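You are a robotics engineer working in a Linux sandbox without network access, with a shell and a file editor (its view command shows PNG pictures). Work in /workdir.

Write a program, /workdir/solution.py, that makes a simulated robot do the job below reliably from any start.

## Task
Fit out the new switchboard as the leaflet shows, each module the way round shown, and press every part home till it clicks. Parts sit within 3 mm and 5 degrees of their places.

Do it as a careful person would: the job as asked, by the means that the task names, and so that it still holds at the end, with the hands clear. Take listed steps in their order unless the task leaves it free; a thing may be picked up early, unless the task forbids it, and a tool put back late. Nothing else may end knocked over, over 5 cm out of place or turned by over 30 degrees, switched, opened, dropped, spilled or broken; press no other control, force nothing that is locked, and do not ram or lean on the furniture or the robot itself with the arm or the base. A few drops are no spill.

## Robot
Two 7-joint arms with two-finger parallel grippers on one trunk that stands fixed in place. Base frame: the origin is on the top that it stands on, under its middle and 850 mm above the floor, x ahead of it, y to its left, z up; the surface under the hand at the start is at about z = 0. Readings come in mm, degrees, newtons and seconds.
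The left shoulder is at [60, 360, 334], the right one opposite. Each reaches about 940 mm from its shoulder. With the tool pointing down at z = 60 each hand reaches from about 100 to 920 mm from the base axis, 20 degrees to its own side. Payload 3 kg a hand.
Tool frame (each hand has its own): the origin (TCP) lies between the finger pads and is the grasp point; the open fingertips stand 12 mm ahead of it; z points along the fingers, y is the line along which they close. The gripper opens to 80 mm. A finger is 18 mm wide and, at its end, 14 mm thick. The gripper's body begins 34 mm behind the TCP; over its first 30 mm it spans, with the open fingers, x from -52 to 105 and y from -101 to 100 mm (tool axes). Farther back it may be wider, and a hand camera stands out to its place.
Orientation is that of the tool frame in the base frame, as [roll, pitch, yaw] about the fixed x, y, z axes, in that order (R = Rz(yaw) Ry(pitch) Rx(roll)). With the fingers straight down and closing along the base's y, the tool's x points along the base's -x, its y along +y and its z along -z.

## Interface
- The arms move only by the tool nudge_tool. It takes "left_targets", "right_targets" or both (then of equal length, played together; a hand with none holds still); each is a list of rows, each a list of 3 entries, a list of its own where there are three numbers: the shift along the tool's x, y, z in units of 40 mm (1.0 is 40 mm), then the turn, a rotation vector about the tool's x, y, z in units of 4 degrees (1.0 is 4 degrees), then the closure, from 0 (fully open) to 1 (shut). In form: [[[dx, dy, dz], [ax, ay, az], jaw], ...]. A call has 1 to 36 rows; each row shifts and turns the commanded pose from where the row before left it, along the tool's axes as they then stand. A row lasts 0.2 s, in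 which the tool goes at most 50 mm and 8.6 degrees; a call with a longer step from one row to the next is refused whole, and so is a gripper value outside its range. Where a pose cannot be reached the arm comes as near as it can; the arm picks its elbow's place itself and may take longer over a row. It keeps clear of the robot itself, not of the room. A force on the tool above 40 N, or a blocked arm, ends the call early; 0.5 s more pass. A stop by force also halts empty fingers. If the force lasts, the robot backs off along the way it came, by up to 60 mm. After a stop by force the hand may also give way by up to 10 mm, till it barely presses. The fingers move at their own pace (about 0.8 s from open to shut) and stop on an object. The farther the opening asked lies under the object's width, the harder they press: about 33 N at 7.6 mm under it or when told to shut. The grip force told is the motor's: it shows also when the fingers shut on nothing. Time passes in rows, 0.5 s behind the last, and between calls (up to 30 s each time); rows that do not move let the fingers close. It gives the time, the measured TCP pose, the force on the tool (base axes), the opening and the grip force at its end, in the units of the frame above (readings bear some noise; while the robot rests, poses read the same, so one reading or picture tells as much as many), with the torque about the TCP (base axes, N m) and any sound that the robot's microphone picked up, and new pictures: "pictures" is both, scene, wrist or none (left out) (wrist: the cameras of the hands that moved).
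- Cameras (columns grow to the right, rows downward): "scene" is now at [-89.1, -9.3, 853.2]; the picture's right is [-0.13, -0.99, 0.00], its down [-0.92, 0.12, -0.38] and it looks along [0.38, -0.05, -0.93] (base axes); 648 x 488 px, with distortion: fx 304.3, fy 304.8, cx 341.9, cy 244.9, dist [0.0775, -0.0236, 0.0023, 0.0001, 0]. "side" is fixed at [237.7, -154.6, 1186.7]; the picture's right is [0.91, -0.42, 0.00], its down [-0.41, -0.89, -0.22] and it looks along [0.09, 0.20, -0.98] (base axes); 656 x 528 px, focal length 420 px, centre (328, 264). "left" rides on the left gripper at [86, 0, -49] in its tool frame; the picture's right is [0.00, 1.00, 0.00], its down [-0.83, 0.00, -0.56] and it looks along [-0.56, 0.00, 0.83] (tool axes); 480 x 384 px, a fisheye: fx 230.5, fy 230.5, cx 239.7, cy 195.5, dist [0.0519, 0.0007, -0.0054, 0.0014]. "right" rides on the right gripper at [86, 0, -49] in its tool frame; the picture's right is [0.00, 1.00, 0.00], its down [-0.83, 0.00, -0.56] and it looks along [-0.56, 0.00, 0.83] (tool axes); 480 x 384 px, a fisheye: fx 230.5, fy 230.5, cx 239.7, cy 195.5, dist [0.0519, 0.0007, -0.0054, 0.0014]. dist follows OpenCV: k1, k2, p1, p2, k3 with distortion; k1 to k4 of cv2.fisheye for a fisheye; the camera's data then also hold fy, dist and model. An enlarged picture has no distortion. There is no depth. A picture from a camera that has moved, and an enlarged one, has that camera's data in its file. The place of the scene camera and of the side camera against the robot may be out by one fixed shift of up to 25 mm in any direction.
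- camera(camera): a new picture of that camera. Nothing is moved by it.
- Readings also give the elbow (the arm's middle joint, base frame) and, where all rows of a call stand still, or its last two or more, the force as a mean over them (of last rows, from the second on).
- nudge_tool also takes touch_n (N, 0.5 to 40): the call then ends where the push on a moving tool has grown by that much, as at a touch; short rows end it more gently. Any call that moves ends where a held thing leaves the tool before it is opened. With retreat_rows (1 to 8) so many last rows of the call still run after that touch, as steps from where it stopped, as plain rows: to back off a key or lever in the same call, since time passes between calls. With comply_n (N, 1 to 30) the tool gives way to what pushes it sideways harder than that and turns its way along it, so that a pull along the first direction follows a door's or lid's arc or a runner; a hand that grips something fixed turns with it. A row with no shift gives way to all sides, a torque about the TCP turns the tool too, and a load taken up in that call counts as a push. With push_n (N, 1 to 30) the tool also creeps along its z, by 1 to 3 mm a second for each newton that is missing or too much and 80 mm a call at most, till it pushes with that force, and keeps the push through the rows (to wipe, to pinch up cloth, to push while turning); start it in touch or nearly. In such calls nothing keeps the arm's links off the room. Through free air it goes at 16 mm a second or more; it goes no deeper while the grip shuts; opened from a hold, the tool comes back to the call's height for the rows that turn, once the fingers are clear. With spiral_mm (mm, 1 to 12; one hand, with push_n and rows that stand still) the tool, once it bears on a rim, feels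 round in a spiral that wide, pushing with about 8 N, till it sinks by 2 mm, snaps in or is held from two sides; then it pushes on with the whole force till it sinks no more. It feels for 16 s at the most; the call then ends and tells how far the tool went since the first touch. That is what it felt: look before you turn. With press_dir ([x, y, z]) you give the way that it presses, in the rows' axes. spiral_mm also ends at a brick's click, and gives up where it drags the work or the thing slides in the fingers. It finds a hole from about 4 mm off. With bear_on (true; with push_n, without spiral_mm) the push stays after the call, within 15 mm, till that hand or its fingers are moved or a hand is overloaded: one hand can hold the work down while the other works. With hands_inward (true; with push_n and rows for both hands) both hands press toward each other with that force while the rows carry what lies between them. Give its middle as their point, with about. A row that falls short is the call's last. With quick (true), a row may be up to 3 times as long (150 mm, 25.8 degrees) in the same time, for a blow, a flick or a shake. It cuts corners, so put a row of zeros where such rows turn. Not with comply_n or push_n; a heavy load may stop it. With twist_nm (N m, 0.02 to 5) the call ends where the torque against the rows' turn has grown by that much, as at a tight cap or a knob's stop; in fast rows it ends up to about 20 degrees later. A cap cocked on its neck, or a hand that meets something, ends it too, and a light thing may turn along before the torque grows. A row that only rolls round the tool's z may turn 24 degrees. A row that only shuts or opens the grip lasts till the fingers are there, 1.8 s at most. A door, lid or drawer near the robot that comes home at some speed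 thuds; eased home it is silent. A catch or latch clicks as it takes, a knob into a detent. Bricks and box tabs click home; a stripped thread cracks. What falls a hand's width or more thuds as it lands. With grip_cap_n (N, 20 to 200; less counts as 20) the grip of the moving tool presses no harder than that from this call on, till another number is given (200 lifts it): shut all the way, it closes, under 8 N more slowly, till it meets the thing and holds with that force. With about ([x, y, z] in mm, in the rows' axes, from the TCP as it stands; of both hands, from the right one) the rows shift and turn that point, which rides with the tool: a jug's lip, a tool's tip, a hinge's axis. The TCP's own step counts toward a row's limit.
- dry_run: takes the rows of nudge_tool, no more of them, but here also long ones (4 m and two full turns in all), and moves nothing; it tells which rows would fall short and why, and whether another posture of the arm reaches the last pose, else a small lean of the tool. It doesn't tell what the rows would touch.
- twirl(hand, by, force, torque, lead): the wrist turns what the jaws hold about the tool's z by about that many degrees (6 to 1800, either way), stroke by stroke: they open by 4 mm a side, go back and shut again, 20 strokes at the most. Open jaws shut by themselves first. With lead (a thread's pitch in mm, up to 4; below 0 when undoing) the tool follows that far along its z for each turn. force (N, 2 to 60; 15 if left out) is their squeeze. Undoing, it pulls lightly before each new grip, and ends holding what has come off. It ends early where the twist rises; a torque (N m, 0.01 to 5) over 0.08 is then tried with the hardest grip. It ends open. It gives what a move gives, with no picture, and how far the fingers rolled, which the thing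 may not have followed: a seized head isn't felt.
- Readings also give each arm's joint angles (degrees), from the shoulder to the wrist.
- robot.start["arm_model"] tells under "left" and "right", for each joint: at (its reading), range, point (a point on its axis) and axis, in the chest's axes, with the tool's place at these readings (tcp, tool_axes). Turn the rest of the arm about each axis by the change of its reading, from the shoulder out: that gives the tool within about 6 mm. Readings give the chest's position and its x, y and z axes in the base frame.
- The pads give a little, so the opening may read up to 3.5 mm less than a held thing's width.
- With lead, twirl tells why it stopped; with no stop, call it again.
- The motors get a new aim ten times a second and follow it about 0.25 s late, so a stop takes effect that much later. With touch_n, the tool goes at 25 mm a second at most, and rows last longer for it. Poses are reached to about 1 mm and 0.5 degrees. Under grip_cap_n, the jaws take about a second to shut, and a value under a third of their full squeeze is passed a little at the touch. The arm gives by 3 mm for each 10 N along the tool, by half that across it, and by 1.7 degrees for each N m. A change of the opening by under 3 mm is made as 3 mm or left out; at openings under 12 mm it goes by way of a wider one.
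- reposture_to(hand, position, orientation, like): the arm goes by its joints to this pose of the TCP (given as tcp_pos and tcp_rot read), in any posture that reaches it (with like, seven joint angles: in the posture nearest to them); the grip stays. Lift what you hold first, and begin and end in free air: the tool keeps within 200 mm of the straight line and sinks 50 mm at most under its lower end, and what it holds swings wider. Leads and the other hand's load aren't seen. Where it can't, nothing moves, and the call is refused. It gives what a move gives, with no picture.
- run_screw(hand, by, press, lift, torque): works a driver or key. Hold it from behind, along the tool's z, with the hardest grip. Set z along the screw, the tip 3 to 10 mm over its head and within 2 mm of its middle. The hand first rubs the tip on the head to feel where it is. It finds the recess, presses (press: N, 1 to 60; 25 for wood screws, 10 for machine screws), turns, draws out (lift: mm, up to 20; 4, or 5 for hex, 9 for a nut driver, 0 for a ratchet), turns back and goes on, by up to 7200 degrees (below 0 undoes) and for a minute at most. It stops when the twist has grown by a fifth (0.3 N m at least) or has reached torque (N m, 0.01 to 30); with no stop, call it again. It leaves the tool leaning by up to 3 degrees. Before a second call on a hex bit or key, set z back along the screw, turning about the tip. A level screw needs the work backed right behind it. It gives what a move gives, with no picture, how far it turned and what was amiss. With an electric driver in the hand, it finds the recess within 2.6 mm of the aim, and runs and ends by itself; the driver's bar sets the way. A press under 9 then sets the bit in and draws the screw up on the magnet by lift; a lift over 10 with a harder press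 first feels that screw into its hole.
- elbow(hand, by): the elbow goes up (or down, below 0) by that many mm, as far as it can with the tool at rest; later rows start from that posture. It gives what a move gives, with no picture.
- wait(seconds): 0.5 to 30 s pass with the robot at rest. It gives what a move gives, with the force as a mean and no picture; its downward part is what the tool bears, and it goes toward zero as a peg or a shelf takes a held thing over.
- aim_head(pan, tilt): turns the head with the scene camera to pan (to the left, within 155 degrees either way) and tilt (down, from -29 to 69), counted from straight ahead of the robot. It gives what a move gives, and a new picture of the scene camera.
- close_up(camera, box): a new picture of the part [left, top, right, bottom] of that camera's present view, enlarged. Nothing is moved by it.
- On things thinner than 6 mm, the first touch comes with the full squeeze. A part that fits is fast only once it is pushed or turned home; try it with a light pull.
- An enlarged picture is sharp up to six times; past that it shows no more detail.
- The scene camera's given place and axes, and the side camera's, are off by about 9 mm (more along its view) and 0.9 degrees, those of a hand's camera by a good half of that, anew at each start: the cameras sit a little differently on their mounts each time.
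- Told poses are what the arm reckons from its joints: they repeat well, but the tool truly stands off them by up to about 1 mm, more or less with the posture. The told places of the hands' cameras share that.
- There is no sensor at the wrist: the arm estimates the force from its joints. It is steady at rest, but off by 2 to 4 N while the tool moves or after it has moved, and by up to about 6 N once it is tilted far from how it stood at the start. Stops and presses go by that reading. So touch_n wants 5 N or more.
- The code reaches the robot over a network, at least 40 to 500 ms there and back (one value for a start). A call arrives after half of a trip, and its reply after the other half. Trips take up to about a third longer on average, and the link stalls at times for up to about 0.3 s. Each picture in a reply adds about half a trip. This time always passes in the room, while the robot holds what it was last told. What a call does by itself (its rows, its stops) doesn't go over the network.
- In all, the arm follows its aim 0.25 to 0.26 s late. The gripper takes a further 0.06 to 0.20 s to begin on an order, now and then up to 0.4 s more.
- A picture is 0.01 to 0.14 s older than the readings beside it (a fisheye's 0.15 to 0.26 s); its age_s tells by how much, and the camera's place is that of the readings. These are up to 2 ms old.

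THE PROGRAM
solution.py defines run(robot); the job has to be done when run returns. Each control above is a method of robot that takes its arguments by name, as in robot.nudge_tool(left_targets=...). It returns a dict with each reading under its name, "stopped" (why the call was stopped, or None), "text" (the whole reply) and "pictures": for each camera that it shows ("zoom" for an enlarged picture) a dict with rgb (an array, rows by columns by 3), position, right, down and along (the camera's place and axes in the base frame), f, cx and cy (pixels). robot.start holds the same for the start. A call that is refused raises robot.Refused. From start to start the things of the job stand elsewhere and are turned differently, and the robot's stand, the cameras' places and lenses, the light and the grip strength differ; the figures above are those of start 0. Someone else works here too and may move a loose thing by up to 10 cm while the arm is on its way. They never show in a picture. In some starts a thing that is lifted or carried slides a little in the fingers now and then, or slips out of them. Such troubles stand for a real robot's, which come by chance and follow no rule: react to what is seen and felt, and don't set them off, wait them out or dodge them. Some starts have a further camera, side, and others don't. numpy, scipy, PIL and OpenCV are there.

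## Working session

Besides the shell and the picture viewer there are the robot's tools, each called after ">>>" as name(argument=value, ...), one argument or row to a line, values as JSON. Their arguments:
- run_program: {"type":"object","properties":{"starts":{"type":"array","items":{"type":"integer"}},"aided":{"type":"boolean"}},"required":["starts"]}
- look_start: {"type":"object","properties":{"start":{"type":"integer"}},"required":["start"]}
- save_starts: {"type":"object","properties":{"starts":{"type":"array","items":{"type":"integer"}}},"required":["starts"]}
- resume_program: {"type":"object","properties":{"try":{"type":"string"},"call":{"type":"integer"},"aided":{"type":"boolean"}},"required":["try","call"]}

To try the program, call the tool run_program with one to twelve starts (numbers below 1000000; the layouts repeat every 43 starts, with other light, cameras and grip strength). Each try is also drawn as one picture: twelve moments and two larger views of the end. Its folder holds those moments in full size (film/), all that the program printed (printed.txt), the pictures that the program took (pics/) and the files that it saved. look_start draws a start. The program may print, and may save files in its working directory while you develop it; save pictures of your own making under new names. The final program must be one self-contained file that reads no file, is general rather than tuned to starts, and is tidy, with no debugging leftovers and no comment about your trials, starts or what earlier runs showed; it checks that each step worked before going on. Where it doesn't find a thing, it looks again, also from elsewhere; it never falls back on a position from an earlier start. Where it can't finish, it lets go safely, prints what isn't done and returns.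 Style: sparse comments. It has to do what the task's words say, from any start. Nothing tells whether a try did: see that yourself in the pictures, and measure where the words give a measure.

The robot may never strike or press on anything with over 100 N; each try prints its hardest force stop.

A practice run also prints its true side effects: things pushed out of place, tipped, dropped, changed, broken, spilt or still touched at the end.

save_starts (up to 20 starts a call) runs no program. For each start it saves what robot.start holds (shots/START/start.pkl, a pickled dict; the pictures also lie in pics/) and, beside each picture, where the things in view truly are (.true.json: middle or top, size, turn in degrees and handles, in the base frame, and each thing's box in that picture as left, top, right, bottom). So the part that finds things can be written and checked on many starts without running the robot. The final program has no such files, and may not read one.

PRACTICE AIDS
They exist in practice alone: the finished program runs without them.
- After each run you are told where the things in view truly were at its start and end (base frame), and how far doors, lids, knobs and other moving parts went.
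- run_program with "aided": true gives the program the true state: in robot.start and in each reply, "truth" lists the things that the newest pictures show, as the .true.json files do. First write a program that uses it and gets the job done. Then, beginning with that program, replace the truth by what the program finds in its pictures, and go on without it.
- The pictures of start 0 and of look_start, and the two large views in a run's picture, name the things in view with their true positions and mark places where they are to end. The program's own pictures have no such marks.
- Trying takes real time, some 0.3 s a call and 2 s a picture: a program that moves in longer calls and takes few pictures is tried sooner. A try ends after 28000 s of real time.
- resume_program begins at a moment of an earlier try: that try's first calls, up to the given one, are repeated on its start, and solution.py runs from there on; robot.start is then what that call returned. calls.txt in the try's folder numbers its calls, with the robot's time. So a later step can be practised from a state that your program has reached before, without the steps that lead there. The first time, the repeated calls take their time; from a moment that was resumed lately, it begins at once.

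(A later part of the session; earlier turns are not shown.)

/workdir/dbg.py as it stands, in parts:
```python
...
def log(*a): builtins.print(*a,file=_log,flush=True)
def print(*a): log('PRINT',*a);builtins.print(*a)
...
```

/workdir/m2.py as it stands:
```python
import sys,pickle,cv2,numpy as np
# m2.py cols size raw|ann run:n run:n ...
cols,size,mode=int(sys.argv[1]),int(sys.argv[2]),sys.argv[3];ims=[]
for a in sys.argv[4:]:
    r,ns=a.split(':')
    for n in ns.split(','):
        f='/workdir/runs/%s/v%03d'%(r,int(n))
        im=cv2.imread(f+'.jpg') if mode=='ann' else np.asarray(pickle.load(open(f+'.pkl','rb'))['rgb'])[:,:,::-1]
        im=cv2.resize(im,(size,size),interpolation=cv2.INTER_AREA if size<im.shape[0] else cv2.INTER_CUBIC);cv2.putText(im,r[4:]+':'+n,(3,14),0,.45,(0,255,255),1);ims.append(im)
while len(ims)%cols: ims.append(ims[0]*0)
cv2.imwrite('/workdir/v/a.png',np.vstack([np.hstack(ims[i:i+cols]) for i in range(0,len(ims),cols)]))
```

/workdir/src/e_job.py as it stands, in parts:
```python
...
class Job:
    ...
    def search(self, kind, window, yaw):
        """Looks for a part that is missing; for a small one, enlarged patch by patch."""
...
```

>>> run_program(
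  starts=[23,24,25,26,27,28,29,22,20,1],
)

```text
start 23: the program ran to its end; ended at 1137 s after 700 calls; force stops 0; side effects: none; picture: runs/032_start23/film.png
truly, at the start (base frame, mm): switchboard case middle [263.0, -100.0, 18.0], turned -149.0 degrees; black rocker middle [235.0, 285.0, 23.0], turned -90.0 degrees; black rocker middle [235.0, 365.0, 23.0], turned -90.0 degrees; blue bell push middle [235.0, 165.0, 23.0], turned -90.0 degrees; blank module middle [235.0, 245.0, 21.0], turned -90.0 degrees; fan regulator middle [309.0, 265.0, 25.0], turned -90.0 degrees; white outlet module middle [309.0, 185.0, 21.0], turned -90.0 degrees; black rocker middle [235.0, 205.0, 23.0], turned -90.0 degrees; red lamp rocker middle [235.0, 325.0, 23.0], turned -90.0 degrees; grey outlet module middle [309.0, 345.0, 21.0], turned -90.0 degrees; black fan knob middle [375.0, 265.0, 12.0], turned -90.0 degrees; green safety cap middle [375.0, 345.0, 17.0], turned -90.0 degrees; cover plate middle [304.0, -400.0, 20.0], turned -96.0 degrees; orange safety cap middle [375.0, 185.0, 17.0], turned -90.0 degrees; sink light switch middle [638.0, 300.0, 268.0], turned to -7.0 degrees (shut -7.0, open 7.0); ceiling light switch middle [638.0, 324.0, 265.0], turned to 7.0 degrees (shut -7.0, open 7.0)
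truly, at the end (base frame, mm): switchboard case middle [267.0, -107.0, 18.0], turned -149.0 degrees; black rocker middle [261.0, -74.0, 31.0], turned -149.0 degrees; black rocker middle [313.0, -117.0, 31.0], turned -150.0 degrees; blue bell push middle [294.0, -129.0, 31.0], turned -149.0 degrees; blank module middle [274.0, -140.0, 29.0], turned -149.0 degrees; fan regulator middle [245.0, -157.0, 33.0], turned -149.0 degrees; white outlet module middle [289.0, -56.0, 29.0], turned -149.0 degrees; black rocker middle [332.0, -106.0, 31.0], turned -149.0 degrees; red lamp rocker middle [241.0, -85.0, 31.0], turned -149.0 degrees; grey outlet module middle [212.0, -102.0, 29.0], turned -149.0 degrees; black fan knob middle [245.0, -157.0, 53.0], turned -149.0 degrees; green safety cap middle [289.0, -56.0, 50.0], turned -149.0 degrees; cover plate middle [267.0, -107.0, 40.0], turned -149.0 degrees; orange safety cap middle [212.0, -102.0, 50.0], turned -150.0 degrees; ceiling light switch middle [638.0, 324.0, 265.0], turned to 7.0 degrees (shut -7.0, open 7.0); sink light switch middle [638.0, 300.0, 268.0], turned to -7.0 degrees (shut -7.0, open 7.0)
truly, parts that move: sink light switch turns from -7 (shut) to 7 (open) degrees: -7 at the start, -7 to -7 on the way, -7 at the end; ceiling light switch turns from -7 (shut) to 7 (open) degrees: 7 at the start, 7 to 7 on the way, 7 at the end; right socket switch turns from -7 (shut) to 7 (open) degrees: -7 at the start, -7 to -7 on the way, -7 at the end; left socket switch turns from -7 (shut) to 7 (open) degrees: -7 at the start, -7 to -7 on the way, -7 at the end; kettle lid turns from 0 (shut) to 80 (open) degrees: -0 at the start, -0 to -0 on the way, -0 at the end
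Every part has clicked home.

start 24: the program ran to its end; ended at 1305 s after 768 calls; force stops 0; side effects: none; picture: runs/032_start24/film.png
truly, at the start (base frame, mm): switchboard case middle [259.0, -47.0, 18.0], turned -23.0 degrees; black rocker middle [239.0, 335.0, 23.0], turned -90.0 degrees; black rocker middle [239.0, 415.0, 23.0], turned -90.0 degrees; blue bell push middle [239.0, 215.0, 23.0], turned -90.0 degrees; blank module middle [239.0, 295.0, 21.0], turned -90.0 degrees; fan regulator middle [308.0, 331.0, 25.0], turned 159.0 degrees; white outlet module middle [315.0, 210.0, 21.0], turned 170.0 degrees; black rocker middle [239.0, 255.0, 23.0], turned -90.0 degrees; red lamp rocker middle [239.0, 375.0, 23.0], turned -90.0 degrees; grey outlet module middle [313.0, 395.0, 21.0], turned -90.0 degrees; black fan knob middle [379.0, 315.0, 12.0], turned -90.0 degrees; green safety cap middle [379.0, 395.0, 17.0], turned -90.0 degrees; cover plate middle [280.0, -403.0, 20.0], turned -101.0 degrees; orange safety cap middle [379.0, 235.0, 17.0], turned -90.0 degrees; sink light switch middle [638.0, 350.0, 268.0], turned to -7.0 degrees (shut -7.0, open 7.0); ceiling light switch middle [638.0, 374.0, 265.0], turned to 7.0 degrees (shut -7.0, open 7.0)
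truly, at the end (base frame, mm): switchboard case middle [260.0, -46.0, 18.0], turned -23.0 degrees; black rocker middle [237.0, -72.0, 31.0], turned -23.0 degrees; black rocker middle [241.0, -4.0, 31.0], turned -24.0 degrees; blue bell push middle [262.0, -13.0, 31.0], turned -23.0 degrees; blank module middle [283.0, -21.0, 30.0], turned -23.0 degrees; fan regulator middle [314.0, -34.0, 33.0], turned -23.0 degrees; white outlet module middle [206.0, -58.0, 29.0], turned -23.0 degrees; black rocker middle [220.0, 5.0, 31.0], turned -23.0 degrees; red lamp rocker middle [258.0, -80.0, 31.0], turned -23.0 degrees; grey outlet module middle [289.0, -93.0, 29.0], turned -23.0 degrees; black fan knob middle [314.0, -34.0, 53.0], turned -22.0 degrees; green safety cap middle [206.0, -58.0, 50.0], turned -23.0 degrees; cover plate middle [260.0, -46.0, 40.0], turned -23.0 degrees; orange safety cap middle [289.0, -93.0, 50.0], turned -23.0 degrees; ceiling light switch middle [638.0, 374.0, 265.0], turned to 7.0 degrees (shut -7.0, open 7.0); kettle lid middle [447.0, -786.0, 185.0], turned to -0.0 degrees (shut 0.0, open 80.0)
truly, parts that move: sink light switch turns from -7 (shut) to 7 (open) degrees: -7 at the start, -7 to -7 on the way, -7 at the end; ceiling light switch turns from -7 (shut) to 7 (open) degrees: 7 at the start, 7 to 7 on the way, 7 at the end; right socket switch turns from -7 (shut) to 7 (open) degrees: -7 at the start, -7 to -7 on the way, -7 at the end; left socket switch turns from -7 (shut) to 7 (open) degrees: -7 at the start, -7 to -7 on the way, -7 at the end; kettle lid turns from 0 (shut) to 80 (open) degrees: -0 at the start, -0 to -0 on the way, -0 at the end
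install: the left arm finds no way to [202. 390.  70.]
Every part has clicked home.

start 25: the program ran to its end; ended at 1200 s after 694 calls; force stops 0; side effects: none; picture: runs/032_start25/film.png
truly, at the start (base frame, mm): switchboard case middle [254.0, -49.0, 18.0], turned -51.0 degrees; black rocker middle [239.0, 335.0, 23.0], turned -90.0 degrees; black rocker middle [239.0, 415.0, 23.0], turned -90.0 degrees; blue bell push middle [239.0, 215.0, 23.0], turned -90.0 degrees; blank module middle [239.0, 295.0, 21.0], turned -90.0 degrees; fan regulator middle [313.0, 315.0, 25.0], turned -90.0 degrees; white outlet module middle [311.0, 254.0, 21.0], turned -90.0 degrees; black rocker middle [239.0, 255.0, 23.0], turned -90.0 degrees; red lamp rocker middle [239.0, 375.0, 23.0], turned -90.0 degrees; grey outlet module middle [313.0, 395.0, 21.0], turned -90.0 degrees; black fan knob middle [379.0, 315.0, 12.0], turned -90.0 degrees; green safety cap middle [379.0, 395.0, 17.0], turned -90.0 degrees; cover plate middle [300.0, -372.0, 20.0], turned -89.0 degrees; orange safety cap middle [379.0, 235.0, 17.0], turned -90.0 degrees; sink light switch middle [638.0, 350.0, 268.0], turned to -7.0 degrees (shut -7.0, open 7.0); ceiling light switch middle [638.0, 374.0, 265.0], turned to 7.0 degrees (shut -7.0, open 7.0)
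truly, at the end (base frame, mm): switchboard case middle [256.0, -50.0, 18.0], turned -51.0 degrees; black rocker middle [224.0, -62.0, 31.0], turned -51.0 degrees; black rocker middle [260.0, -4.0, 31.0], turned -51.0 degrees; blue bell push middle [274.0, -22.0, 31.0], turned -51.0 degrees; blank module middle [288.0, -39.0, 29.0], turned -51.0 degrees; fan regulator middle [309.0, -65.0, 33.0], turned -51.0 degrees; white outlet module middle [203.0, -36.0, 29.0], turned -51.0 degrees; black rocker middle [246.0, 14.0, 31.0], turned -51.0 degrees; red lamp rocker middle [238.0, -79.0, 31.0], turned -51.0 degrees; grey outlet module middle [260.0, -105.0, 29.0], turned -51.0 degrees; black fan knob middle [309.0, -65.0, 53.0], turned -51.0 degrees; green safety cap middle [203.0, -36.0, 50.0], turned -51.0 degrees; cover plate middle [256.0, -50.0, 40.0], turned -51.0 degrees; orange safety cap middle [260.0, -105.0, 50.0], turned -50.0 degrees; kettle lid middle [415.0, -753.0, 185.0], turned to -0.0 degrees (shut 0.0, open 80.0); ceiling light switch middle [638.0, 374.0, 265.0], turned to 7.0 degrees (shut -7.0, open 7.0)
truly, parts that move: sink light switch turns from -7 (shut) to 7 (open) degrees: -7 at the start, -7 to -7 on the way, -7 at the end; ceiling light switch turns from -7 (shut) to 7 (open) degrees: 7 at the start, 7 to 7 on the way, 7 at the end; right socket switch turns from -7 (shut) to 7 (open) degrees: -7 at the start, -7 to -7 on the way, -7 at the end; kettle lid turns from 0 (shut) to 80 (open) degrees: -0 at the start, -0 to -0 on the way, -0 at the end
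Every part has clicked home.

start 26: the program ran to its end; ended at 1068 s after 664 calls; force stops 0; side effects: none; picture: runs/032_start26/film.png
truly, at the start (base frame, mm): switchboard case middle [272.0, 12.0, 18.0], turned 149.0 degrees; black rocker middle [243.0, 376.0, 23.0], turned -90.0 degrees; black rocker middle [243.0, 456.0, 23.0], turned -90.0 degrees; blue bell push middle [243.0, 256.0, 23.0], turned -90.0 degrees; blank module middle [243.0, 336.0, 21.0], turned -90.0 degrees; fan regulator middle [317.0, 356.0, 25.0], turned -90.0 degrees; white outlet module middle [317.0, 276.0, 21.0], turned -90.0 degrees; black rocker middle [243.0, 296.0, 23.0], turned -90.0 degrees; red lamp rocker middle [243.0, 416.0, 23.0], turned -90.0 degrees; grey outlet module middle [317.0, 436.0, 21.0], turned -90.0 degrees; black fan knob middle [383.0, 356.0, 12.0], turned -90.0 degrees; green safety cap middle [383.0, 436.0, 17.0], turned -90.0 degrees; cover plate middle [264.0, -316.0, 20.0], turned -71.0 degrees; orange safety cap middle [383.0, 276.0, 17.0], turned -90.0 degrees; switchboard leaflet middle [531.0, -8.0, 133.0], turned -90.0 degrees; ceiling light switch middle [638.0, 424.0, 265.0], turned to 7.0 degrees (shut -7.0, open 7.0)
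truly, at the end (base frame, mm): switchboard case middle [273.0, 10.0, 18.0], turned 148.0 degrees; black rocker middle [299.0, 32.0, 31.0], turned 148.0 degrees; black rocker middle [303.0, -47.0, 31.0], turned 149.0 degrees; blue bell push middle [265.0, -23.0, 31.0], turned 149.0 degrees; blank module middle [246.0, -11.0, 29.0], turned 148.0 degrees; fan regulator middle [217.0, 7.0, 33.0], turned 148.0 degrees; white outlet module middle [328.0, 14.0, 29.0], turned 149.0 degrees; black rocker middle [284.0, -35.0, 31.0], turned 149.0 degrees; red lamp rocker middle [280.0, 43.0, 31.0], turned 149.0 degrees; grey outlet module middle [251.0, 61.0, 29.0], turned 149.0 degrees; black fan knob middle [217.0, 7.0, 53.0], turned 149.0 degrees; green safety cap middle [328.0, 14.0, 50.0], turned 148.0 degrees; cover plate middle [273.0, 10.0, 40.0], turned 148.0 degrees; orange safety cap middle [251.0, 61.0, 50.0], turned 149.0 degrees; ceiling light switch middle [638.0, 424.0, 265.0], turned to 7.0 degrees (shut -7.0, open 7.0); kettle lid middle [468.0, -685.0, 185.0], turned to -0.0 degrees (shut 0.0, open 80.0)
truly, parts that move: ceiling light switch turns from -7 (shut) to 7 (open) degrees: 7 at the start, 7 to 7 on the way, 7 at the end; sink light switch turns from -7 (shut) to 7 (open) degrees: -7 at the start, -7 to -7 on the way, -7 at the end; right socket switch turns from -7 (shut) to 7 (open) degrees: -7 at the start, -7 to -7 on the way, -7 at the end; kettle lid turns from 0 (shut) to 80 (open) degrees: -0 at the start, -0 to -0 on the way, -0 at the end
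Every part has clicked home.

start 27: the program ran to its end; ended at 1021 s after 640 calls; force stops 0; side effects: none; picture: runs/032_start27/film.png
truly, at the start (base frame, mm): switchboard case middle [289.0, -142.0, 18.0], turned 54.0 degrees; black rocker middle [239.0, 235.0, 23.0], turned -90.0 degrees; black rocker middle [239.0, 315.0, 23.0], turned -90.0 degrees; blue bell push middle [239.0, 115.0, 23.0], turned -90.0 degrees; blank module middle [239.0, 195.0, 21.0], turned -90.0 degrees; fan regulator middle [330.0, 219.0, 25.0], turned -94.0 degrees; white outlet module middle [313.0, 135.0, 21.0], turned -90.0 degrees; black rocker middle [239.0, 155.0, 23.0], turned -90.0 degrees; red lamp rocker middle [239.0, 275.0, 23.0], turned -90.0 degrees; grey outlet module middle [313.0, 295.0, 21.0], turned -90.0 degrees; black fan knob middle [379.0, 215.0, 12.0], turned -90.0 degrees; green safety cap middle [379.0, 295.0, 17.0], turned -90.0 degrees; cover plate middle [301.0, -500.0, 20.0], turned -85.0 degrees; orange safety cap middle [379.0, 135.0, 17.0], turned -90.0 degrees; right socket switch middle [638.0, 194.0, 211.0], turned to -7.0 degrees (shut -7.0, open 7.0); left socket switch middle [638.0, 218.0, 209.0], turned to -7.0 degrees (shut -7.0, open 7.0)
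truly, at the end (base frame, mm): switchboard case middle [287.0, -142.0, 18.0], turned 53.0 degrees; black rocker middle [241.0, -150.0, 31.0], turned 53.0 degrees; black rocker middle [306.0, -170.0, 31.0], turned 53.0 degrees; blue bell push middle [254.0, -132.0, 31.0], turned 53.0 degrees; blank module middle [267.0, -114.0, 29.0], turned 53.0 degrees; fan regulator middle [288.0, -87.0, 33.0], turned 53.0 degrees; white outlet module middle [285.0, -197.0, 29.0], turned 53.0 degrees; black rocker middle [228.0, -168.0, 31.0], turned 53.0 degrees; red lamp rocker middle [319.0, -152.0, 31.0], turned 53.0 degrees; grey outlet module middle [339.0, -125.0, 29.0], turned 53.0 degrees; black fan knob middle [288.0, -87.0, 53.0], turned 53.0 degrees; green safety cap middle [285.0, -197.0, 50.0], turned 53.0 degrees; cover plate middle [287.0, -142.0, 40.0], turned 53.0 degrees; orange safety cap middle [339.0, -125.0, 50.0], turned 53.0 degrees; kettle lid middle [415.0, -799.0, 185.0], turned to -0.0 degrees (shut 0.0, open 80.0); ceiling light switch middle [638.0, 274.0, 265.0], turned to 7.0 degrees (shut -7.0, open 7.0)
truly, parts that move: right socket switch turns from -7 (shut) to 7 (open) degrees: -7 at the start, -7 to -7 on the way, -7 at the end; left socket switch turns from -7 (shut) to 7 (open) degrees: -7 at the start, -7 to -7 on the way, -7 at the end; kettle lid turns from 0 (shut) to 80 (open) degrees: -0 at the start, -0 to -0 on the way, -0 at the end; ceiling light switch turns from -7 (shut) to 7 (open) degrees: 7 at the start, 7 to 7 on the way, 7 at the end; sink light switch turns from -7 (shut) to 7 (open) degrees: -7 at the start, -7 to -7 on the way, -7 at the end
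Every part has clicked home.

start 28: the program ran to its end; ended at 1076 s after 652 calls; force stops 0; side effects: none; picture: runs/032_start28/film.png
truly, at the start (base frame, mm): switchboard case middle [252.0, -22.0, 18.0], turned -16.0 degrees; black rocker middle [239.0, 285.0, 23.0], turned -90.0 degrees; black rocker middle [239.0, 365.0, 23.0], turned -90.0 degrees; blue bell push middle [239.0, 165.0, 23.0], turned -90.0 degrees; blank module middle [239.0, 245.0, 21.0], turned -90.0 degrees; fan regulator middle [313.0, 265.0, 25.0], turned -90.0 degrees; white outlet module middle [313.0, 185.0, 21.0], turned -90.0 degrees; black rocker middle [239.0, 205.0, 23.0], turned -90.0 degrees; red lamp rocker middle [239.0, 325.0, 23.0], turned -90.0 degrees; grey outlet module middle [301.0, 356.0, 21.0], turned 89.0 degrees; black fan knob middle [379.0, 265.0, 12.0], turned -90.0 degrees; green safety cap middle [379.0, 345.0, 17.0], turned -90.0 degrees; cover plate middle [273.0, -420.0, 20.0], turned -81.0 degrees; orange safety cap middle [379.0, 185.0, 17.0], turned -90.0 degrees; ceiling light switch middle [638.0, 324.0, 265.0], turned to 7.0 degrees (shut -7.0, open 7.0); sink light switch middle [638.0, 300.0, 268.0], turned to -7.0 degrees (shut -7.0, open 7.0)
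truly, at the end (base frame, mm): switchboard case middle [254.0, -22.0, 18.0], turned -16.0 degrees; black rocker middle [234.0, -50.0, 31.0], turned -16.0 degrees; black rocker middle [230.0, 18.0, 31.0], turned -16.0 degrees; blue bell push middle [251.0, 12.0, 31.0], turned -16.0 degrees; blank module middle [273.0, 5.0, 29.0], turned -16.0 degrees; fan regulator middle [306.0, -4.0, 33.0], turned -16.0 degrees; white outlet module middle [202.0, -41.0, 29.0], turned -16.0 degrees; black rocker middle [208.0, 24.0, 31.0], turned -16.0 degrees; red lamp rocker middle [256.0, -56.0, 31.0], turned -16.0 degrees; grey outlet module middle [288.0, -65.0, 29.0], turned -15.0 degrees; black fan knob middle [306.0, -4.0, 53.0], turned -15.0 degrees; green safety cap middle [202.0, -41.0, 50.0], turned -16.0 degrees; cover plate middle [254.0, -22.0, 40.0], turned -16.0 degrees; orange safety cap middle [288.0, -65.0, 50.0], turned -16.0 degrees; kettle lid middle [461.0, -751.0, 185.0], turned to -0.0 degrees (shut 0.0, open 80.0); ceiling light switch middle [638.0, 324.0, 265.0], turned to 7.0 degrees (shut -7.0, open 7.0)
truly, parts that move: ceiling light switch turns from -7 (shut) to 7 (open) degrees: 7 at the start, 7 to 7 on the way, 7 at the end; sink light switch turns from -7 (shut) to 7 (open) degrees: -7 at the start, -7 to -7 on the way, -7 at the end; right socket switch turns from -7 (shut) to 7 (open) degrees: -7 at the start, -7 to -7 on the way, -7 at the end; kettle lid turns from 0 (shut) to 80 (open) degrees: -0 at the start, -0 to -0 on the way, -0 at the end
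Every part has clicked home.

start 29: the program ran to its end; ended at 1080 s after 633 calls; force stops 0; side effects: none; picture: runs/032_start29/film.png
truly, at the start (base frame, mm): switchboard case middle [285.0, 26.0, 18.0], turned -22.0 degrees; black rocker middle [234.0, 344.0, 23.0], turned -93.0 degrees; black rocker middle [238.0, 424.0, 23.0], turned -93.0 degrees; blue bell push middle [229.0, 224.0, 23.0], turned -93.0 degrees; blank module middle [232.0, 304.0, 21.0], turned -93.0 degrees; fan regulator middle [307.0, 321.0, 25.0], turned -93.0 degrees; white outlet module middle [304.0, 241.0, 21.0], turned -93.0 degrees; black rocker middle [231.0, 264.0, 23.0], turned -93.0 degrees; red lamp rocker middle [236.0, 384.0, 23.0], turned -93.0 degrees; grey outlet module middle [311.0, 401.0, 21.0], turned -93.0 degrees; black fan knob middle [373.0, 318.0, 12.0], turned -93.0 degrees; green safety cap middle [377.0, 398.0, 17.0], turned -93.0 degrees; cover plate middle [264.0, -398.0, 20.0], turned -86.0 degrees; orange safety cap middle [370.0, 238.0, 17.0], turned -93.0 degrees; ceiling light switch middle [638.0, 374.0, 265.0], turned to 7.0 degrees (shut -7.0, open 7.0); sink light switch middle [638.0, 350.0, 268.0], turned to -7.0 degrees (shut -7.0, open 7.0)
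truly, at the end (base frame, mm): switchboard case middle [285.0, 26.0, 18.0], turned -22.0 degrees; black rocker middle [266.0, 69.0, 32.0], turned -22.0 degrees; black rocker middle [245.0, 77.0, 31.0], turned -22.0 degrees; blue bell push middle [287.0, 60.0, 32.0], turned -22.0 degrees; blank module middle [307.0, 51.0, 29.0], turned -22.0 degrees; fan regulator middle [339.0, 39.0, 33.0], turned -22.0 degrees; white outlet module middle [231.0, 13.0, 29.0], turned -22.0 degrees; black rocker middle [263.0, 1.0, 31.0], turned -22.0 degrees; red lamp rocker middle [284.0, -8.0, 31.0], turned -22.0 degrees; grey outlet module middle [315.0, -20.0, 29.0], turned -22.0 degrees; black fan knob middle [339.0, 39.0, 53.0], turned -22.0 degrees; green safety cap middle [231.0, 13.0, 50.0], turned -21.0 degrees; cover plate middle [285.0, 26.0, 40.0], turned -22.0 degrees; orange safety cap middle [315.0, -20.0, 50.0], turned -22.0 degrees; ceiling light switch middle [638.0, 374.0, 265.0], turned to 7.0 degrees (shut -7.0, open 7.0); sink light switch middle [638.0, 350.0, 268.0], turned to -7.0 degrees (shut -7.0, open 7.0)
truly, parts that move: ceiling light switch turns from -7 (shut) to 7 (open) degrees: 7 at the start, 7 to 7 on the way, 7 at the end; sink light switch turns from -7 (shut) to 7 (open) degrees: -7 at the start, -7 to -7 on the way, -7 at the end; right socket switch turns from -7 (shut) to 7 (open) degrees: -7 at the start, -7 to -7 on the way, -7 at the end; kettle lid turns from 0 (shut) to 80 (open) degrees: -0 at the start, -0 to -0 on the way, -0 at the end
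Every part has clicked home.

start 22: the program ran to its end; ended at 1007 s after 665 calls; force stops 1, the hardest at 43 N; side effects: none; picture: runs/032_start22/film.png
truly, at the start (base frame, mm): switchboard case middle [270.0, 21.0, 18.0], turned -47.0 degrees; black rocker middle [239.0, 335.0, 23.0], turned -90.0 degrees; black rocker middle [239.0, 415.0, 23.0], turned -90.0 degrees; blue bell push middle [239.0, 215.0, 23.0], turned -90.0 degrees; blank module middle [239.0, 295.0, 21.0], turned -90.0 degrees; fan regulator middle [313.0, 315.0, 25.0], turned -90.0 degrees; white outlet module middle [305.0, 230.0, 21.0], turned -5.0 degrees; black rocker middle [239.0, 255.0, 23.0], turned -90.0 degrees; red lamp rocker middle [239.0, 375.0, 23.0], turned -90.0 degrees; grey outlet module middle [305.0, 401.0, 21.0], turned 16.0 degrees; black fan knob middle [379.0, 315.0, 12.0], turned -90.0 degrees; green safety cap middle [379.0, 395.0, 17.0], turned -90.0 degrees; cover plate middle [292.0, -380.0, 20.0], turned -103.0 degrees; orange safety cap middle [379.0, 235.0, 17.0], turned -90.0 degrees; ceiling light switch middle [638.0, 374.0, 265.0], turned to 7.0 degrees (shut -7.0, open 7.0); sink light switch middle [638.0, 350.0, 268.0], turned to -7.0 degrees (shut -7.0, open 7.0)
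truly, at the end (base frame, mm): switchboard case middle [273.0, 20.0, 18.0], turned -47.0 degrees; black rocker middle [242.0, 7.0, 31.0], turned -47.0 degrees; black rocker middle [274.0, 67.0, 31.0], turned -47.0 degrees; blue bell push middle [289.0, 51.0, 31.0], turned -47.0 degrees; blank module middle [304.0, 34.0, 29.0], turned -47.0 degrees; fan regulator middle [327.0, 9.0, 33.0], turned -47.0 degrees; white outlet module middle [219.0, 32.0, 29.0], turned -47.0 degrees; black rocker middle [259.0, 84.0, 31.0], turned -47.0 degrees; red lamp rocker middle [258.0, -9.0, 31.0], turned -47.0 degrees; grey outlet module middle [281.0, -34.0, 29.0], turned -47.0 degrees; black fan knob middle [327.0, 9.0, 53.0], turned -47.0 degrees; green safety cap middle [219.0, 32.0, 50.0], turned -47.0 degrees; cover plate middle [273.0, 20.0, 40.0], turned -47.0 degrees; orange safety cap middle [281.0, -34.0, 50.0], turned -46.0 degrees; kettle lid middle [467.0, -709.0, 185.0], turned to -0.0 degrees (shut 0.0, open 80.0); ceiling light switch middle [638.0, 374.0, 265.0], turned to 7.0 degrees (shut -7.0, open 7.0)
truly, parts that move: ceiling light switch turns from -7 (shut) to 7 (open) degrees: 7 at the start, 7 to 7 on the way, 7 at the end; sink light switch turns from -7 (shut) to 7 (open) degrees: -7 at the start, -7 to -7 on the way, -7 at the end; right socket switch turns from -7 (shut) to 7 (open) degrees: -7 at the start, -7 to -7 on the way, -7 at the end; kettle lid turns from 0 (shut) to 80 (open) degrees: -0 at the start, -0 to -0 on the way, -0 at the end
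install: the fingers met something beside the fan regulator
Every part has clicked home.

start 20: the program ran to its end; ended at 993 s after 673 calls; force stops 0; side effects: none; picture: runs/032_start20/film.png
truly, at the start (base frame, mm): switchboard case middle [232.0, -27.0, 18.0], turned 43.0 degrees; black rocker middle [226.0, 326.0, 23.0], turned -88.0 degrees; black rocker middle [223.0, 406.0, 23.0], turned -88.0 degrees; blue bell push middle [231.0, 207.0, 23.0], turned -88.0 degrees; blank module middle [228.0, 287.0, 21.0], turned -88.0 degrees; fan regulator middle [301.0, 309.0, 25.0], turned -88.0 degrees; white outlet module middle [304.0, 229.0, 21.0], turned -88.0 degrees; black rocker middle [230.0, 247.0, 23.0], turned -88.0 degrees; red lamp rocker middle [225.0, 366.0, 23.0], turned -88.0 degrees; grey outlet module middle [298.0, 389.0, 21.0], turned -88.0 degrees; black fan knob middle [367.0, 312.0, 12.0], turned -88.0 degrees; green safety cap middle [364.0, 392.0, 17.0], turned -88.0 degrees; cover plate middle [290.0, -383.0, 20.0], turned -87.0 degrees; orange safety cap middle [370.0, 232.0, 17.0], turned -88.0 degrees; ceiling light switch middle [638.0, 374.0, 265.0], turned to 7.0 degrees (shut -7.0, open 7.0); sink light switch middle [638.0, 350.0, 268.0], turned to -7.0 degrees (shut -7.0, open 7.0)
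truly, at the end (base frame, mm): switchboard case middle [233.0, -27.0, 18.0], turned 43.0 degrees; black rocker middle [247.0, -59.0, 31.0], turned 43.0 degrees; black rocker middle [171.0, -42.0, 31.0], turned 43.0 degrees; blue bell push middle [204.0, -12.0, 31.0], turned 43.0 degrees; blank module middle [220.0, 4.0, 29.0], turned 43.0 degrees; fan regulator middle [245.0, 27.0, 33.0], turned 42.0 degrees; white outlet module middle [222.0, -81.0, 29.0], turned 43.0 degrees; black rocker middle [187.0, -27.0, 31.0], turned 43.0 degrees; red lamp rocker middle [263.0, -43.0, 31.0], turned 43.0 degrees; grey outlet module middle [288.0, -21.0, 29.0], turned 43.0 degrees; black fan knob middle [245.0, 27.0, 53.0], turned 44.0 degrees; green safety cap middle [222.0, -81.0, 50.0], turned 43.0 degrees; cover plate middle [233.0, -27.0, 40.0], turned 43.0 degrees; orange safety cap middle [288.0, -21.0, 50.0], turned 43.0 degrees; ceiling light switch middle [638.0, 374.0, 265.0], turned to 7.0 degrees (shut -7.0, open 7.0); sink light switch middle [638.0, 350.0, 268.0], turned to -7.0 degrees (shut -7.0, open 7.0)
truly, parts that move: ceiling light switch turns from -7 (shut) to 7 (open) degrees: 7 at the start, 7 to 7 on the way, 7 at the end; sink light switch turns from -7 (shut) to 7 (open) degrees: -7 at the start, -7 to -7 on the way, -7 at the end; right socket switch turns from -7 (shut) to 7 (open) degrees: -7 at the start, -7 to -7 on the way, -7 at the end; left socket switch turns from -7 (shut) to 7 (open) degrees: -7 at the start, -7 to -7 on the way, -7 at the end; kettle lid turns from 0 (shut) to 80 (open) degrees: -0 at the start, -0 to -0 on the way, -0 at the end
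Every part has clicked home.

start 1: the program ran to its end; ended at 1804 s after 1025 calls; force stops 0; side effects: none; picture: runs/032_start1/film.png
truly, at the start (base frame, mm): switchboard case middle [271.0, 1.0, 18.0], turned -18.0 degrees; black rocker middle [233.0, 335.0, 23.0], turned -90.0 degrees; black rocker middle [233.0, 415.0, 23.0], turned -90.0 degrees; blue bell push middle [234.0, 215.0, 23.0], turned -90.0 degrees; blank module middle [234.0, 295.0, 21.0], turned -90.0 degrees; fan regulator middle [307.0, 315.0, 25.0], turned -90.0 degrees; white outlet module middle [308.0, 235.0, 21.0], turned -90.0 degrees; black rocker middle [234.0, 255.0, 23.0], turned -90.0 degrees; red lamp rocker middle [233.0, 375.0, 23.0], turned -90.0 degrees; grey outlet module middle [307.0, 395.0, 21.0], turned -90.0 degrees; black fan knob middle [373.0, 315.0, 12.0], turned -90.0 degrees; green safety cap middle [373.0, 395.0, 17.0], turned -90.0 degrees; cover plate middle [252.0, -345.0, 20.0], turned -82.0 degrees; orange safety cap middle [374.0, 235.0, 17.0], turned -90.0 degrees; sink light switch middle [638.0, 350.0, 268.0], turned to -7.0 degrees (shut -7.0, open 7.0); ceiling light switch middle [638.0, 374.0, 265.0], turned to 7.0 degrees (shut -7.0, open 7.0)
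truly, at the end (base frame, mm): switchboard case middle [272.0, 1.0, 18.0], turned -19.0 degrees; black rocker middle [250.0, 42.0, 31.0], turned -19.0 degrees; black rocker middle [229.0, 50.0, 31.0], turned -19.0 degrees; blue bell push middle [271.0, 35.0, 31.0], turned -19.0 degrees; blank module middle [292.0, 27.0, 29.0], turned -19.0 degrees; fan regulator middle [324.0, 17.0, 33.0], turned -19.0 degrees; white outlet module middle [219.0, -15.0, 29.0], turned -19.0 degrees; black rocker middle [251.0, -26.0, 31.0], turned -19.0 degrees; red lamp rocker middle [272.0, -33.0, 31.0], turned -19.0 degrees; grey outlet module middle [304.0, -44.0, 29.0], turned -18.0 degrees; black fan knob middle [373.0, 315.0, 12.0], turned -90.0 degrees; green safety cap middle [373.0, 395.0, 17.0], turned -90.0 degrees; cover plate middle [337.0, -366.0, 19.0], turned -74.0 degrees; orange safety cap middle [374.0, 235.0, 17.0], turned -90.0 degrees; ceiling light switch middle [638.0, 374.0, 265.0], turned to 7.0 degrees (shut -7.0, open 7.0); kettle lid middle [419.0, -796.0, 185.0], turned to -0.0 degrees (shut 0.0, open 80.0)
truly, parts that move: sink light switch turns from -7 (shut) to 7 (open) degrees: -7 at the start, -7 to -7 on the way, -7 at the end; ceiling light switch turns from -7 (shut) to 7 (open) degrees: 7 at the start, 7 to 7 on the way, 7 at the end; right socket switch turns from -7 (shut) to 7 (open) degrees: -7 at the start, -7 to -7 on the way, -7 at the end; left socket switch turns from -7 (shut) to 7 (open) degrees: -7 at the start, -7 to -7 on the way, -7 at the end; kettle lid turns from 0 (shut) to 80 (open) degrees: -0 at the start, -0 to -0 on the way, -0 at the end
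install: the part slipped out of the fingers
install: no cover plate is to be seen within reach
install: no cover plate is to be seen within reach
install: no cover plate is to be seen within reach
install: no cover plate is to be seen within reach
install: no cover plate is to be seen within reach
install: no cover plate is to be seen within reach
Not fitted: cover plate, knob, green cap, orange cap
```

```bash
cd /workdir; python3 sm.py 032 | cut -c1-210 | awk '{k=$0; sub(/[0-9]+ /,"",k); if (k!=p) print; p=k}' | head -90
```

```text
##### 032_start1 END calls 1025
   black rocker [v009] held [-0.39  0.    0.08  0.06  8.82 -0.05] 0.77 0.77
   black rocker [v012] held [-0.17  0.01 -0.65  0.14  8.87 -0.1 ] 0.76 0.76
   blank module [v018] held [ 0.83 -0.07  0.12 -0.06  8.83  0.09] 0.83 0.83
   red lamp rocker [v030] held [0.05 0.   0.02 0.03 9.1  0.05] 0.81 0.81
   cover plate 437    ! 488 [ 333. -400.  133.] w 0.0 [] stopped (right hand): the held thing left the tool; the commanded pose is now the measured one
   cover plate 437 PRINT install: the part slipped out of the fingers
   cover plate 437 [v040] [v041] [v042] [v043] [v044] [v045] [v046] [v047] [v048] [v049] PRINT install: no cover plate is to be seen within reach
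   cover plate 437 [v055] [v056] [v057] [v058] [v059] PRINT install: no cover plate is to be seen within reach
   cover plate 437 [v067] [v068] [v069] PRINT install: no cover plate is to be seen within reach
   cover plate 437 [v077] [v078] [v079] PRINT install: no cover plate is to be seen within reach
   cover plate 437 [v087] [v088] [v089] PRINT install: no cover plate is to be seen within reach
   cover plate 437 PRINT install: no cover plate is to be seen within reach
   cover plate 437 PRINT Not fitted: cover plate, knob, green cap, orange cap
   forces 16 12 13 13 19 26 13 13 23 | held 0.74-0.85(9) case 0.66-0.84(18) close 0.33-0.91(17) insp 0.72-0.95(9) refused 5
##### 032_start20 END calls 673
   black rocker [v010] held [-1.25  0.25  0.66  0.01  8.87 -0.07] 0.66 0.66
   black rocker [v011] held [-1.17  0.31  0.55  0.08  8.89 -0.11] 0.69 0.69
   blue bell push [v017] held [-1.33  0.31  5.3   0.17  0.4  -0.17] 0.77 0.79
   blank module [v020] held [-0.16  0.21  0.43  0.21  8.91 -0.12] 0.8 0.81
   black rocker [v030] held [-0.47  0.26  0.1  -0.08  9.09 -0.01] 0.73 0.73
   red lamp rocker [v033] held [-0.32  0.3  -0.59  0.24  8.91 -0.05] 0.74 0.74
   orange cap 630 PRINT Every part has clicked home.
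   forces 12 14 13 14 26 23 12 13 26 9 23 18 19 | held 0.63-0.87(15) case 0.55-0.80(27) close 0.67-0.87(14) insp 0.63-0.88(13) refused 3
##### 032_start22 END calls 665
   black rocker [v012] held [-0.44  0.12  0.03 -0.06  9.2  -0.06] 0.78 0.78
   blank module [v018] held [ 0.06  0.11 -0.11  0.17  9.2  -0.09] 0.8 0.7
   fan regulator 213 PRINT install: the fingers met something beside the fan regulator
   black rocker [v029] held [-0.92  0.16  0.32  0.03  9.02  0.11] 0.79 0.78
   red lamp rocker [v032] held [-0.56  0.16  0.16 -0.02  9.05  0.14] 0.83 0.82
   green cap 593    ! FORCE 625 stopped in row 1 (left hand): the force on the tool passed its limit at 43 N (the readings are from after the stop); the commanded pose is now the measured one
   green cap 593    ! 625 [219.  32.  76.] w 9.9 ['heard: snap'] stopped in row 1 (left hand): the force on the tool passed its limit at 43 N (the readings are from after the stop); the commanded pose is now th
   orange cap 627 PRINT Every part has clicked home.
   forces 14 20 13 15 23 18 15 19 24 21 17 16 18 | held 0.69-0.91(13) case 0.53-0.84(25) close 0.62-0.90(15) insp 0.69-0.90(13) refused 13
##### 032_start23 END calls 700
   black rocker [v012] held [-0.12 -0.08 -0.33 -0.02  8.93  0.17] 0.78 0.8
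   black rocker [v030] held [-0.12 -0.14 -0.64 -0.13  8.43  0.27] 0.73 0.81
   red lamp rocker [v033] held [-0.19 -0.15 -0.75  0.03  8.73  0.31] 0.74 0.79
   orange cap 659 PRINT Every part has clicked home.
   forces 24 28 26 11 28 16 29 19 23 17 21 22 18 | held 0.73-0.88(15) case 0.63-0.85(27) close 0.72-0.90(13) insp 0.75-0.95(13) refused 4
##### 032_start24 END calls 768
   black rocker [v012] held [-0.58 -0.    0.17  0.    9.06  0.17] 0.81 0.82
   blank module [v019] held [ 0.37  0.01  0.05 -0.06  9.01  0.13] 0.86 0.87
   black rocker [v028] held [-0.8  -0.02  0.13  0.14  9.23  0.24] 0.82 0.82
   red lamp rocker [v031] held [ 0.03 -0.02 -0.29 -0.07  8.97  0.11] 0.84 0.84
   knob 514 PRINT install: the left arm finds no way to [202. 390.  70.]
   orange cap 726 PRINT Every part has clicked home.
   forces 16 15 12 14 22 18 15 12 18 20 18 29 20 | held 0.70-0.93(13) case 0.64-0.85(25) close 0.70-0.93(13) insp 0.62-0.94(13) refused 21
##### 032_start25 END calls 694
   black rocker [v012] held [-0.37  0.06  0.25  0.03  9.   -0.37] 0.76 0.76
   blank module [v019] held [ 0.23 -0.06  0.21  0.25  9.19  0.04] 0.81 0.81
   black rocker [v028] held [-0.15  0.07 -0.76  0.18  8.83 -0.21] 0.76 0.76
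   red lamp rocker [v031] held [-0.65  0.01  0.08 -0.01  9.01 -0.45] 0.78 0.78
   orange cap 652 PRINT Every part has clicked home.
   forces 21 13 11 19 20 18 14 18 22 16 20 14 20 | held 0.76-0.94(13) case 0.62-0.85(25) close 0.35-0.92(16) insp 0.72-0.97(13) refused 7
##### 032_start26 END calls 664
   black rocker [v012] held [-0.08 -0.14 -0.14 -0.05  8.99  0.21] 0.8 0.8
   blank module [v018] held [-0.26 -0.1   0.46 -0.04  9.22  0.23] 0.75 0.75
   black rocker [v027] held [ 0.24 -0.11 -0.21  0.05  8.68  0.26] 0.76 0.76
   grey outlet 429    ! 462 [252.  61.  58.] w 14.1 ['heard: snap'] stopped in row 12 (left hand): the force on the tool changed by as much as was asked; the commanded pose now lies on the row's line, as far al
   orange cap 626 PRINT Every part has clicked home.
   forces 19 27 17 8 19 22 16 19 1 19 20 22 22 | held 0.72-0.88(13) case 0.57-0.83(25) close 0.72-0.91(13) insp 0.45-0.88(13) refused 2
##### 032_start27 END calls 640
   black rocker [v027] held [ 0.21  0.16 -0.24  0.15  9.06 -0.01] 0.77 0.77
   red lamp rocker [v030] held [-0.19  0.12 -0.36  0.19  8.97  0.02] 0.78 0.78
   orange cap 596 PRINT Every part has clicked home.
   forces 11 10 15 11 22 22 16 11 20 18 23 20 20 | held 0.69-0.86(13) case 0.61-0.82(25) close 0.67-0.92(13) insp 0.58-0.92(13) refused 1
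##### 032_start28 END calls 652
   black rocker [v012] held [ 0.38  0.16 -1.12  0.04  8.98  0.03] 0.78 0.79
   blue bell push 121    ! 125 [232.  42. 110.] w 79.8 [] stopped (left hand): the arm was blocked (arm near the robot's body); the commanded pose is now the measured one
   black rocker [v027] held [ 0.44  0.15 -0.91 -0.02  8.95  0.07] 0.82 0.82
   red lamp rocker [v030] held [ 0.41  0.14 -0.89  0.11  9.13  0.01] 0.82 0.82
   green cap 577    ! 598 [201. -41.  63.] w 13.0 ['heard: snap'] stopped in row 7 (left hand): the force on the tool changed by as much as was asked; the commanded pose now lies on the row's line, as far along
   orange cap 608 PRINT Every part has clicked home.
   forces 15 14 13 13 22 24 13 13 22 24 20 0 15 | held 0.73-0.94(13) case 0.65-0.86(25) close 0.69-0.90(13) insp 0.64-0.94(13) refused 10
##### 032_start29 END calls 633
   black rocker [v009] held [-0.24  0.04 -0.08  0.1   9.06 -0.03] 0.72 0.71
   black rocker [v012] held [-0.43 -0.01 -0.22 -0.03  8.79  0.16] 0.7 0.7
   blank module [v018] held [ 0.3   0.27  0.2   0.1   8.97 -0.1 ] 0.82 0.82
   black rocker [v027] held [-0.54  0.02 -0.25  0.21  9.14  0.32] 0.76 0.76
   red lamp rocker [v030] held [-0.8   0.01 -0.41  0.02  8.83  0.19] 0.79 0.81
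   orange cap 594 PRINT Every part has clicked home.
   forces 12 13 13 11 16 16 15 18 20 22 23 5 28 | held 0.60-0.92(13) case 0.51-0.81(25) close 0.68-0.93(13) insp 0.50-0.93(13) refused 8
```

```bash
cd /workdir; awk '/===== cover plate/,0' runs/032_start1/log.txt | grep -v REFUSED | cut -c1-200 | head -16; python3 m2.py 3 440 ann 032_start1:38,39,40,41,42,43
```

```text
===== cover plate t 717.3 call 437
[v035] [v036] [v037] calib [ -0.01   0.59  -7.52  -0.03   0.41   0.26 272.22   0.87 -18.63] [0.64, 0.67, 0.62] 0.22637420337808012
[v039] close cover plate [ 251.78 -345.47   16.  ] 98.4 sup 0.89 ev 96 cost 116 hold 180
  lower end [ 0.28 -0.01  0.2 ] [-1.  -0.7  0. ]
  gripped 16.6 39.3
   ! 488 [ 333. -400.  133.] w 0.0 [] stopped (right hand): the held thing left the tool; the commanded pose is now the measured one
PRINT install: the part slipped out of the fingers
[v040] [v041] [v042] [v043] [v044] [v045] [v046] [v047] [v048] [v049] PRINT install: no cover plate is to be seen within reach
[v050] [v051] close cover plate [ 337.52 -367.11   16.  ] 105.9 sup 0.33 ev -13 cost 103 hold 180
[v052] [v053] [v054] close cover plate [ 337.66 -367.1    16.  ] 105.9 sup 0.33 ev -13 cost 103 hold 180
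[v055] [v056] [v057] [v058] [v059] PRINT install: no cover plate is to be seen within reach
[v060] [v061] [v062] [v063] [v064] [v065] [v066] close cover plate [ 337.53 -367.11   16.  ] -74.1 sup 0.33 ev -13 cost 103 hold 180
[v067] [v068] [v069] PRINT install: no cover plate is to be seen within reach
[v070] [v071] [v072] [v073] [v074] [v075] [v076] close cover plate [ 337.42 -367.07   16.  ] 105.9 sup 0.33 ev -13 cost 103 hold 180
[v077] [v078] [v079] PRINT install: no cover plate is to be seen within reach
[v080] [v081] [v082] [v083] [v084] [v085] [v086] close cover plate [ 337.73 -367.09   16.  ] 105.9 sup 0.33 ev -13 cost 103 hold 180
```

View /workdir/v/a.png

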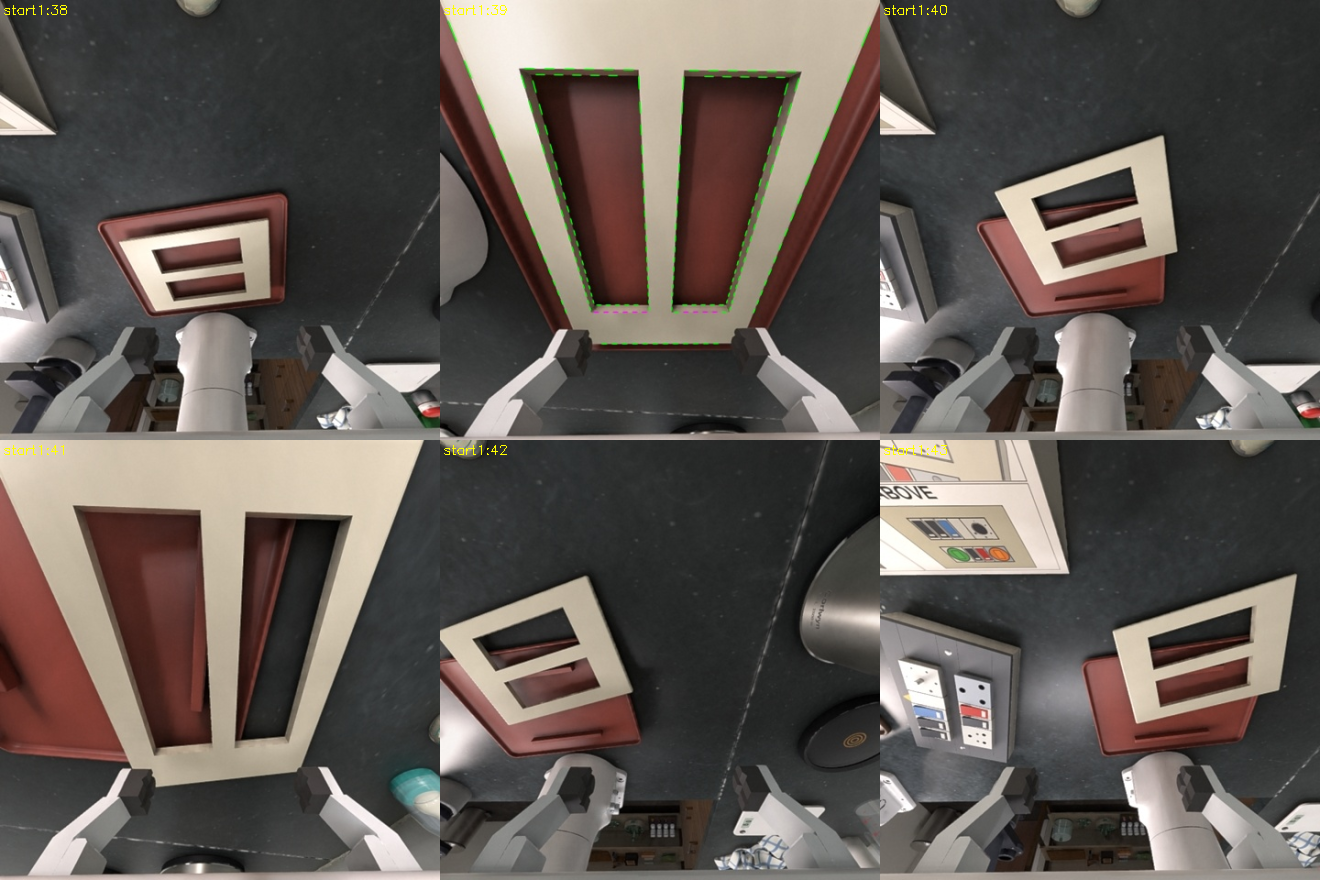

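```bash
cd /workdir && cat > t34.py <<'EOF'
import re,glob,numpy as np
for f in sorted(glob.glob('runs/0[1-9]*/log.txt')):
    kind='';first=True;out=[]
    for l in open(f):
        m=re.match('===== (.*) t ',l)
        if m: kind=m[1];first=True
        m=re.search(r'held \[(.*)\] (\S+)',l)
        if m and first:
            t=np.array([float(x) for x in m[1].split()]);first=False
            if len(t)<6: continue
            if abs(t[4]-9)<3.5 and kind!='cover plate': t[4]-=9
            if abs(t[0])>2 or abs(t[2])>1.6 or abs(t[4])>1.9: out.append((kind,t[[0,2,4]].round(1).tolist(),float(m[2])))
        if 'slipped' in l: out.append((kind,'OUT'))
    if out: print(f[5:-8],out)
EOF
python3 t34.py | cut -c1-400
```

```text
014_start3 [('', [0.0, -3.2, -0.0], 0.74)]
017_start3 [('white outlet', [2.1, 1.2, -0.2], 0.82), ('grey outlet', [-0.0, -2.1, 0.1], 0.81), ('orange cap', [0.6, -2.2, 0.0], 0.62)]
017_start8 [('white outlet', [0.3, -2.7, 0.1], 0.81), ('green cap', [0.4, -3.2, -0.0], 0.67)]
020_start3 [('cover plate', [-0.6, 1.2, -4.1], 0.9)]
021_start1 [('black rocker', [3.3, -0.2, 0.0], 0.83), ('knob', [0.7, 2.0, 0.1], 0.73)]
021_start5 [('black rocker', [-1.0, 4.7, 0.1], 0.78)]
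022_start0 [('blank module', [-1.3, 5.0, -4.4], 0.76)]
023_start11 [('fan regulator', [0.5, 2.4, 2.5], 0.79), ('knob', [2.2, -3.0, -0.1], 0.74)]
023_start12 [('black rocker', [1.1, 3.6, -0.1], 0.74)]
023_start4 [('knob', [1.3, -3.1, -0.0], 0.68)]
023_start5 [('black rocker', [0.1, 3.2, 0.1], 0.8), ('white outlet', [-0.6, 5.8, -3.8], 0.83), ('red lamp rocker', [2.2, 2.7, -0.2], 0.79), ('grey outlet', [0.4, 4.5, -2.7], 0.83)]
024_start10 [('black rocker', [0.8, 2.2, -0.8], 0.75), ('cover plate', [-0.2, 2.0, -3.2], 0.8)]
024_start15 [('white outlet', [1.1, 2.4, -3.3], 0.87), ('orange cap', [-0.4, 2.6, 0.0], 0.77)]
024_start3 [('blue bell push', [-0.2, 3.6, -0.2], 0.74)]
024_start8 [('fan regulator', [-0.0, 4.0, 0.0], 0.79), ('cover plate', [1.5, 0.1, -2.0], 0.92)]
027_start10 [('cover plate', [2.5, 0.0, 2.6], 0.83)]
027_start17 [('black rocker', [2.4, 0.1, 0.1], 0.77)]
027_start18 [('cover plate', [1.4, 1.7, 6.3], 0.82)]
027_start2 [('green cap', [1.4, -1.7, -0.0], 0.83)]
027_start20 [('blue bell push', 'OUT')]
027_start21 [('fan regulator', [-0.4, 5.2, 0.3], 0.84)]
032_start1 [('cover plate', 'OUT')]
032_start20 [('blue bell push', [-1.3, 5.3, 0.4], 0.77), ('green cap', [0.1, 3.6, 0.1], 0.65)]
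032_start27 [('white outlet', [2.2, -0.9, 0.2], 0.73)]
```

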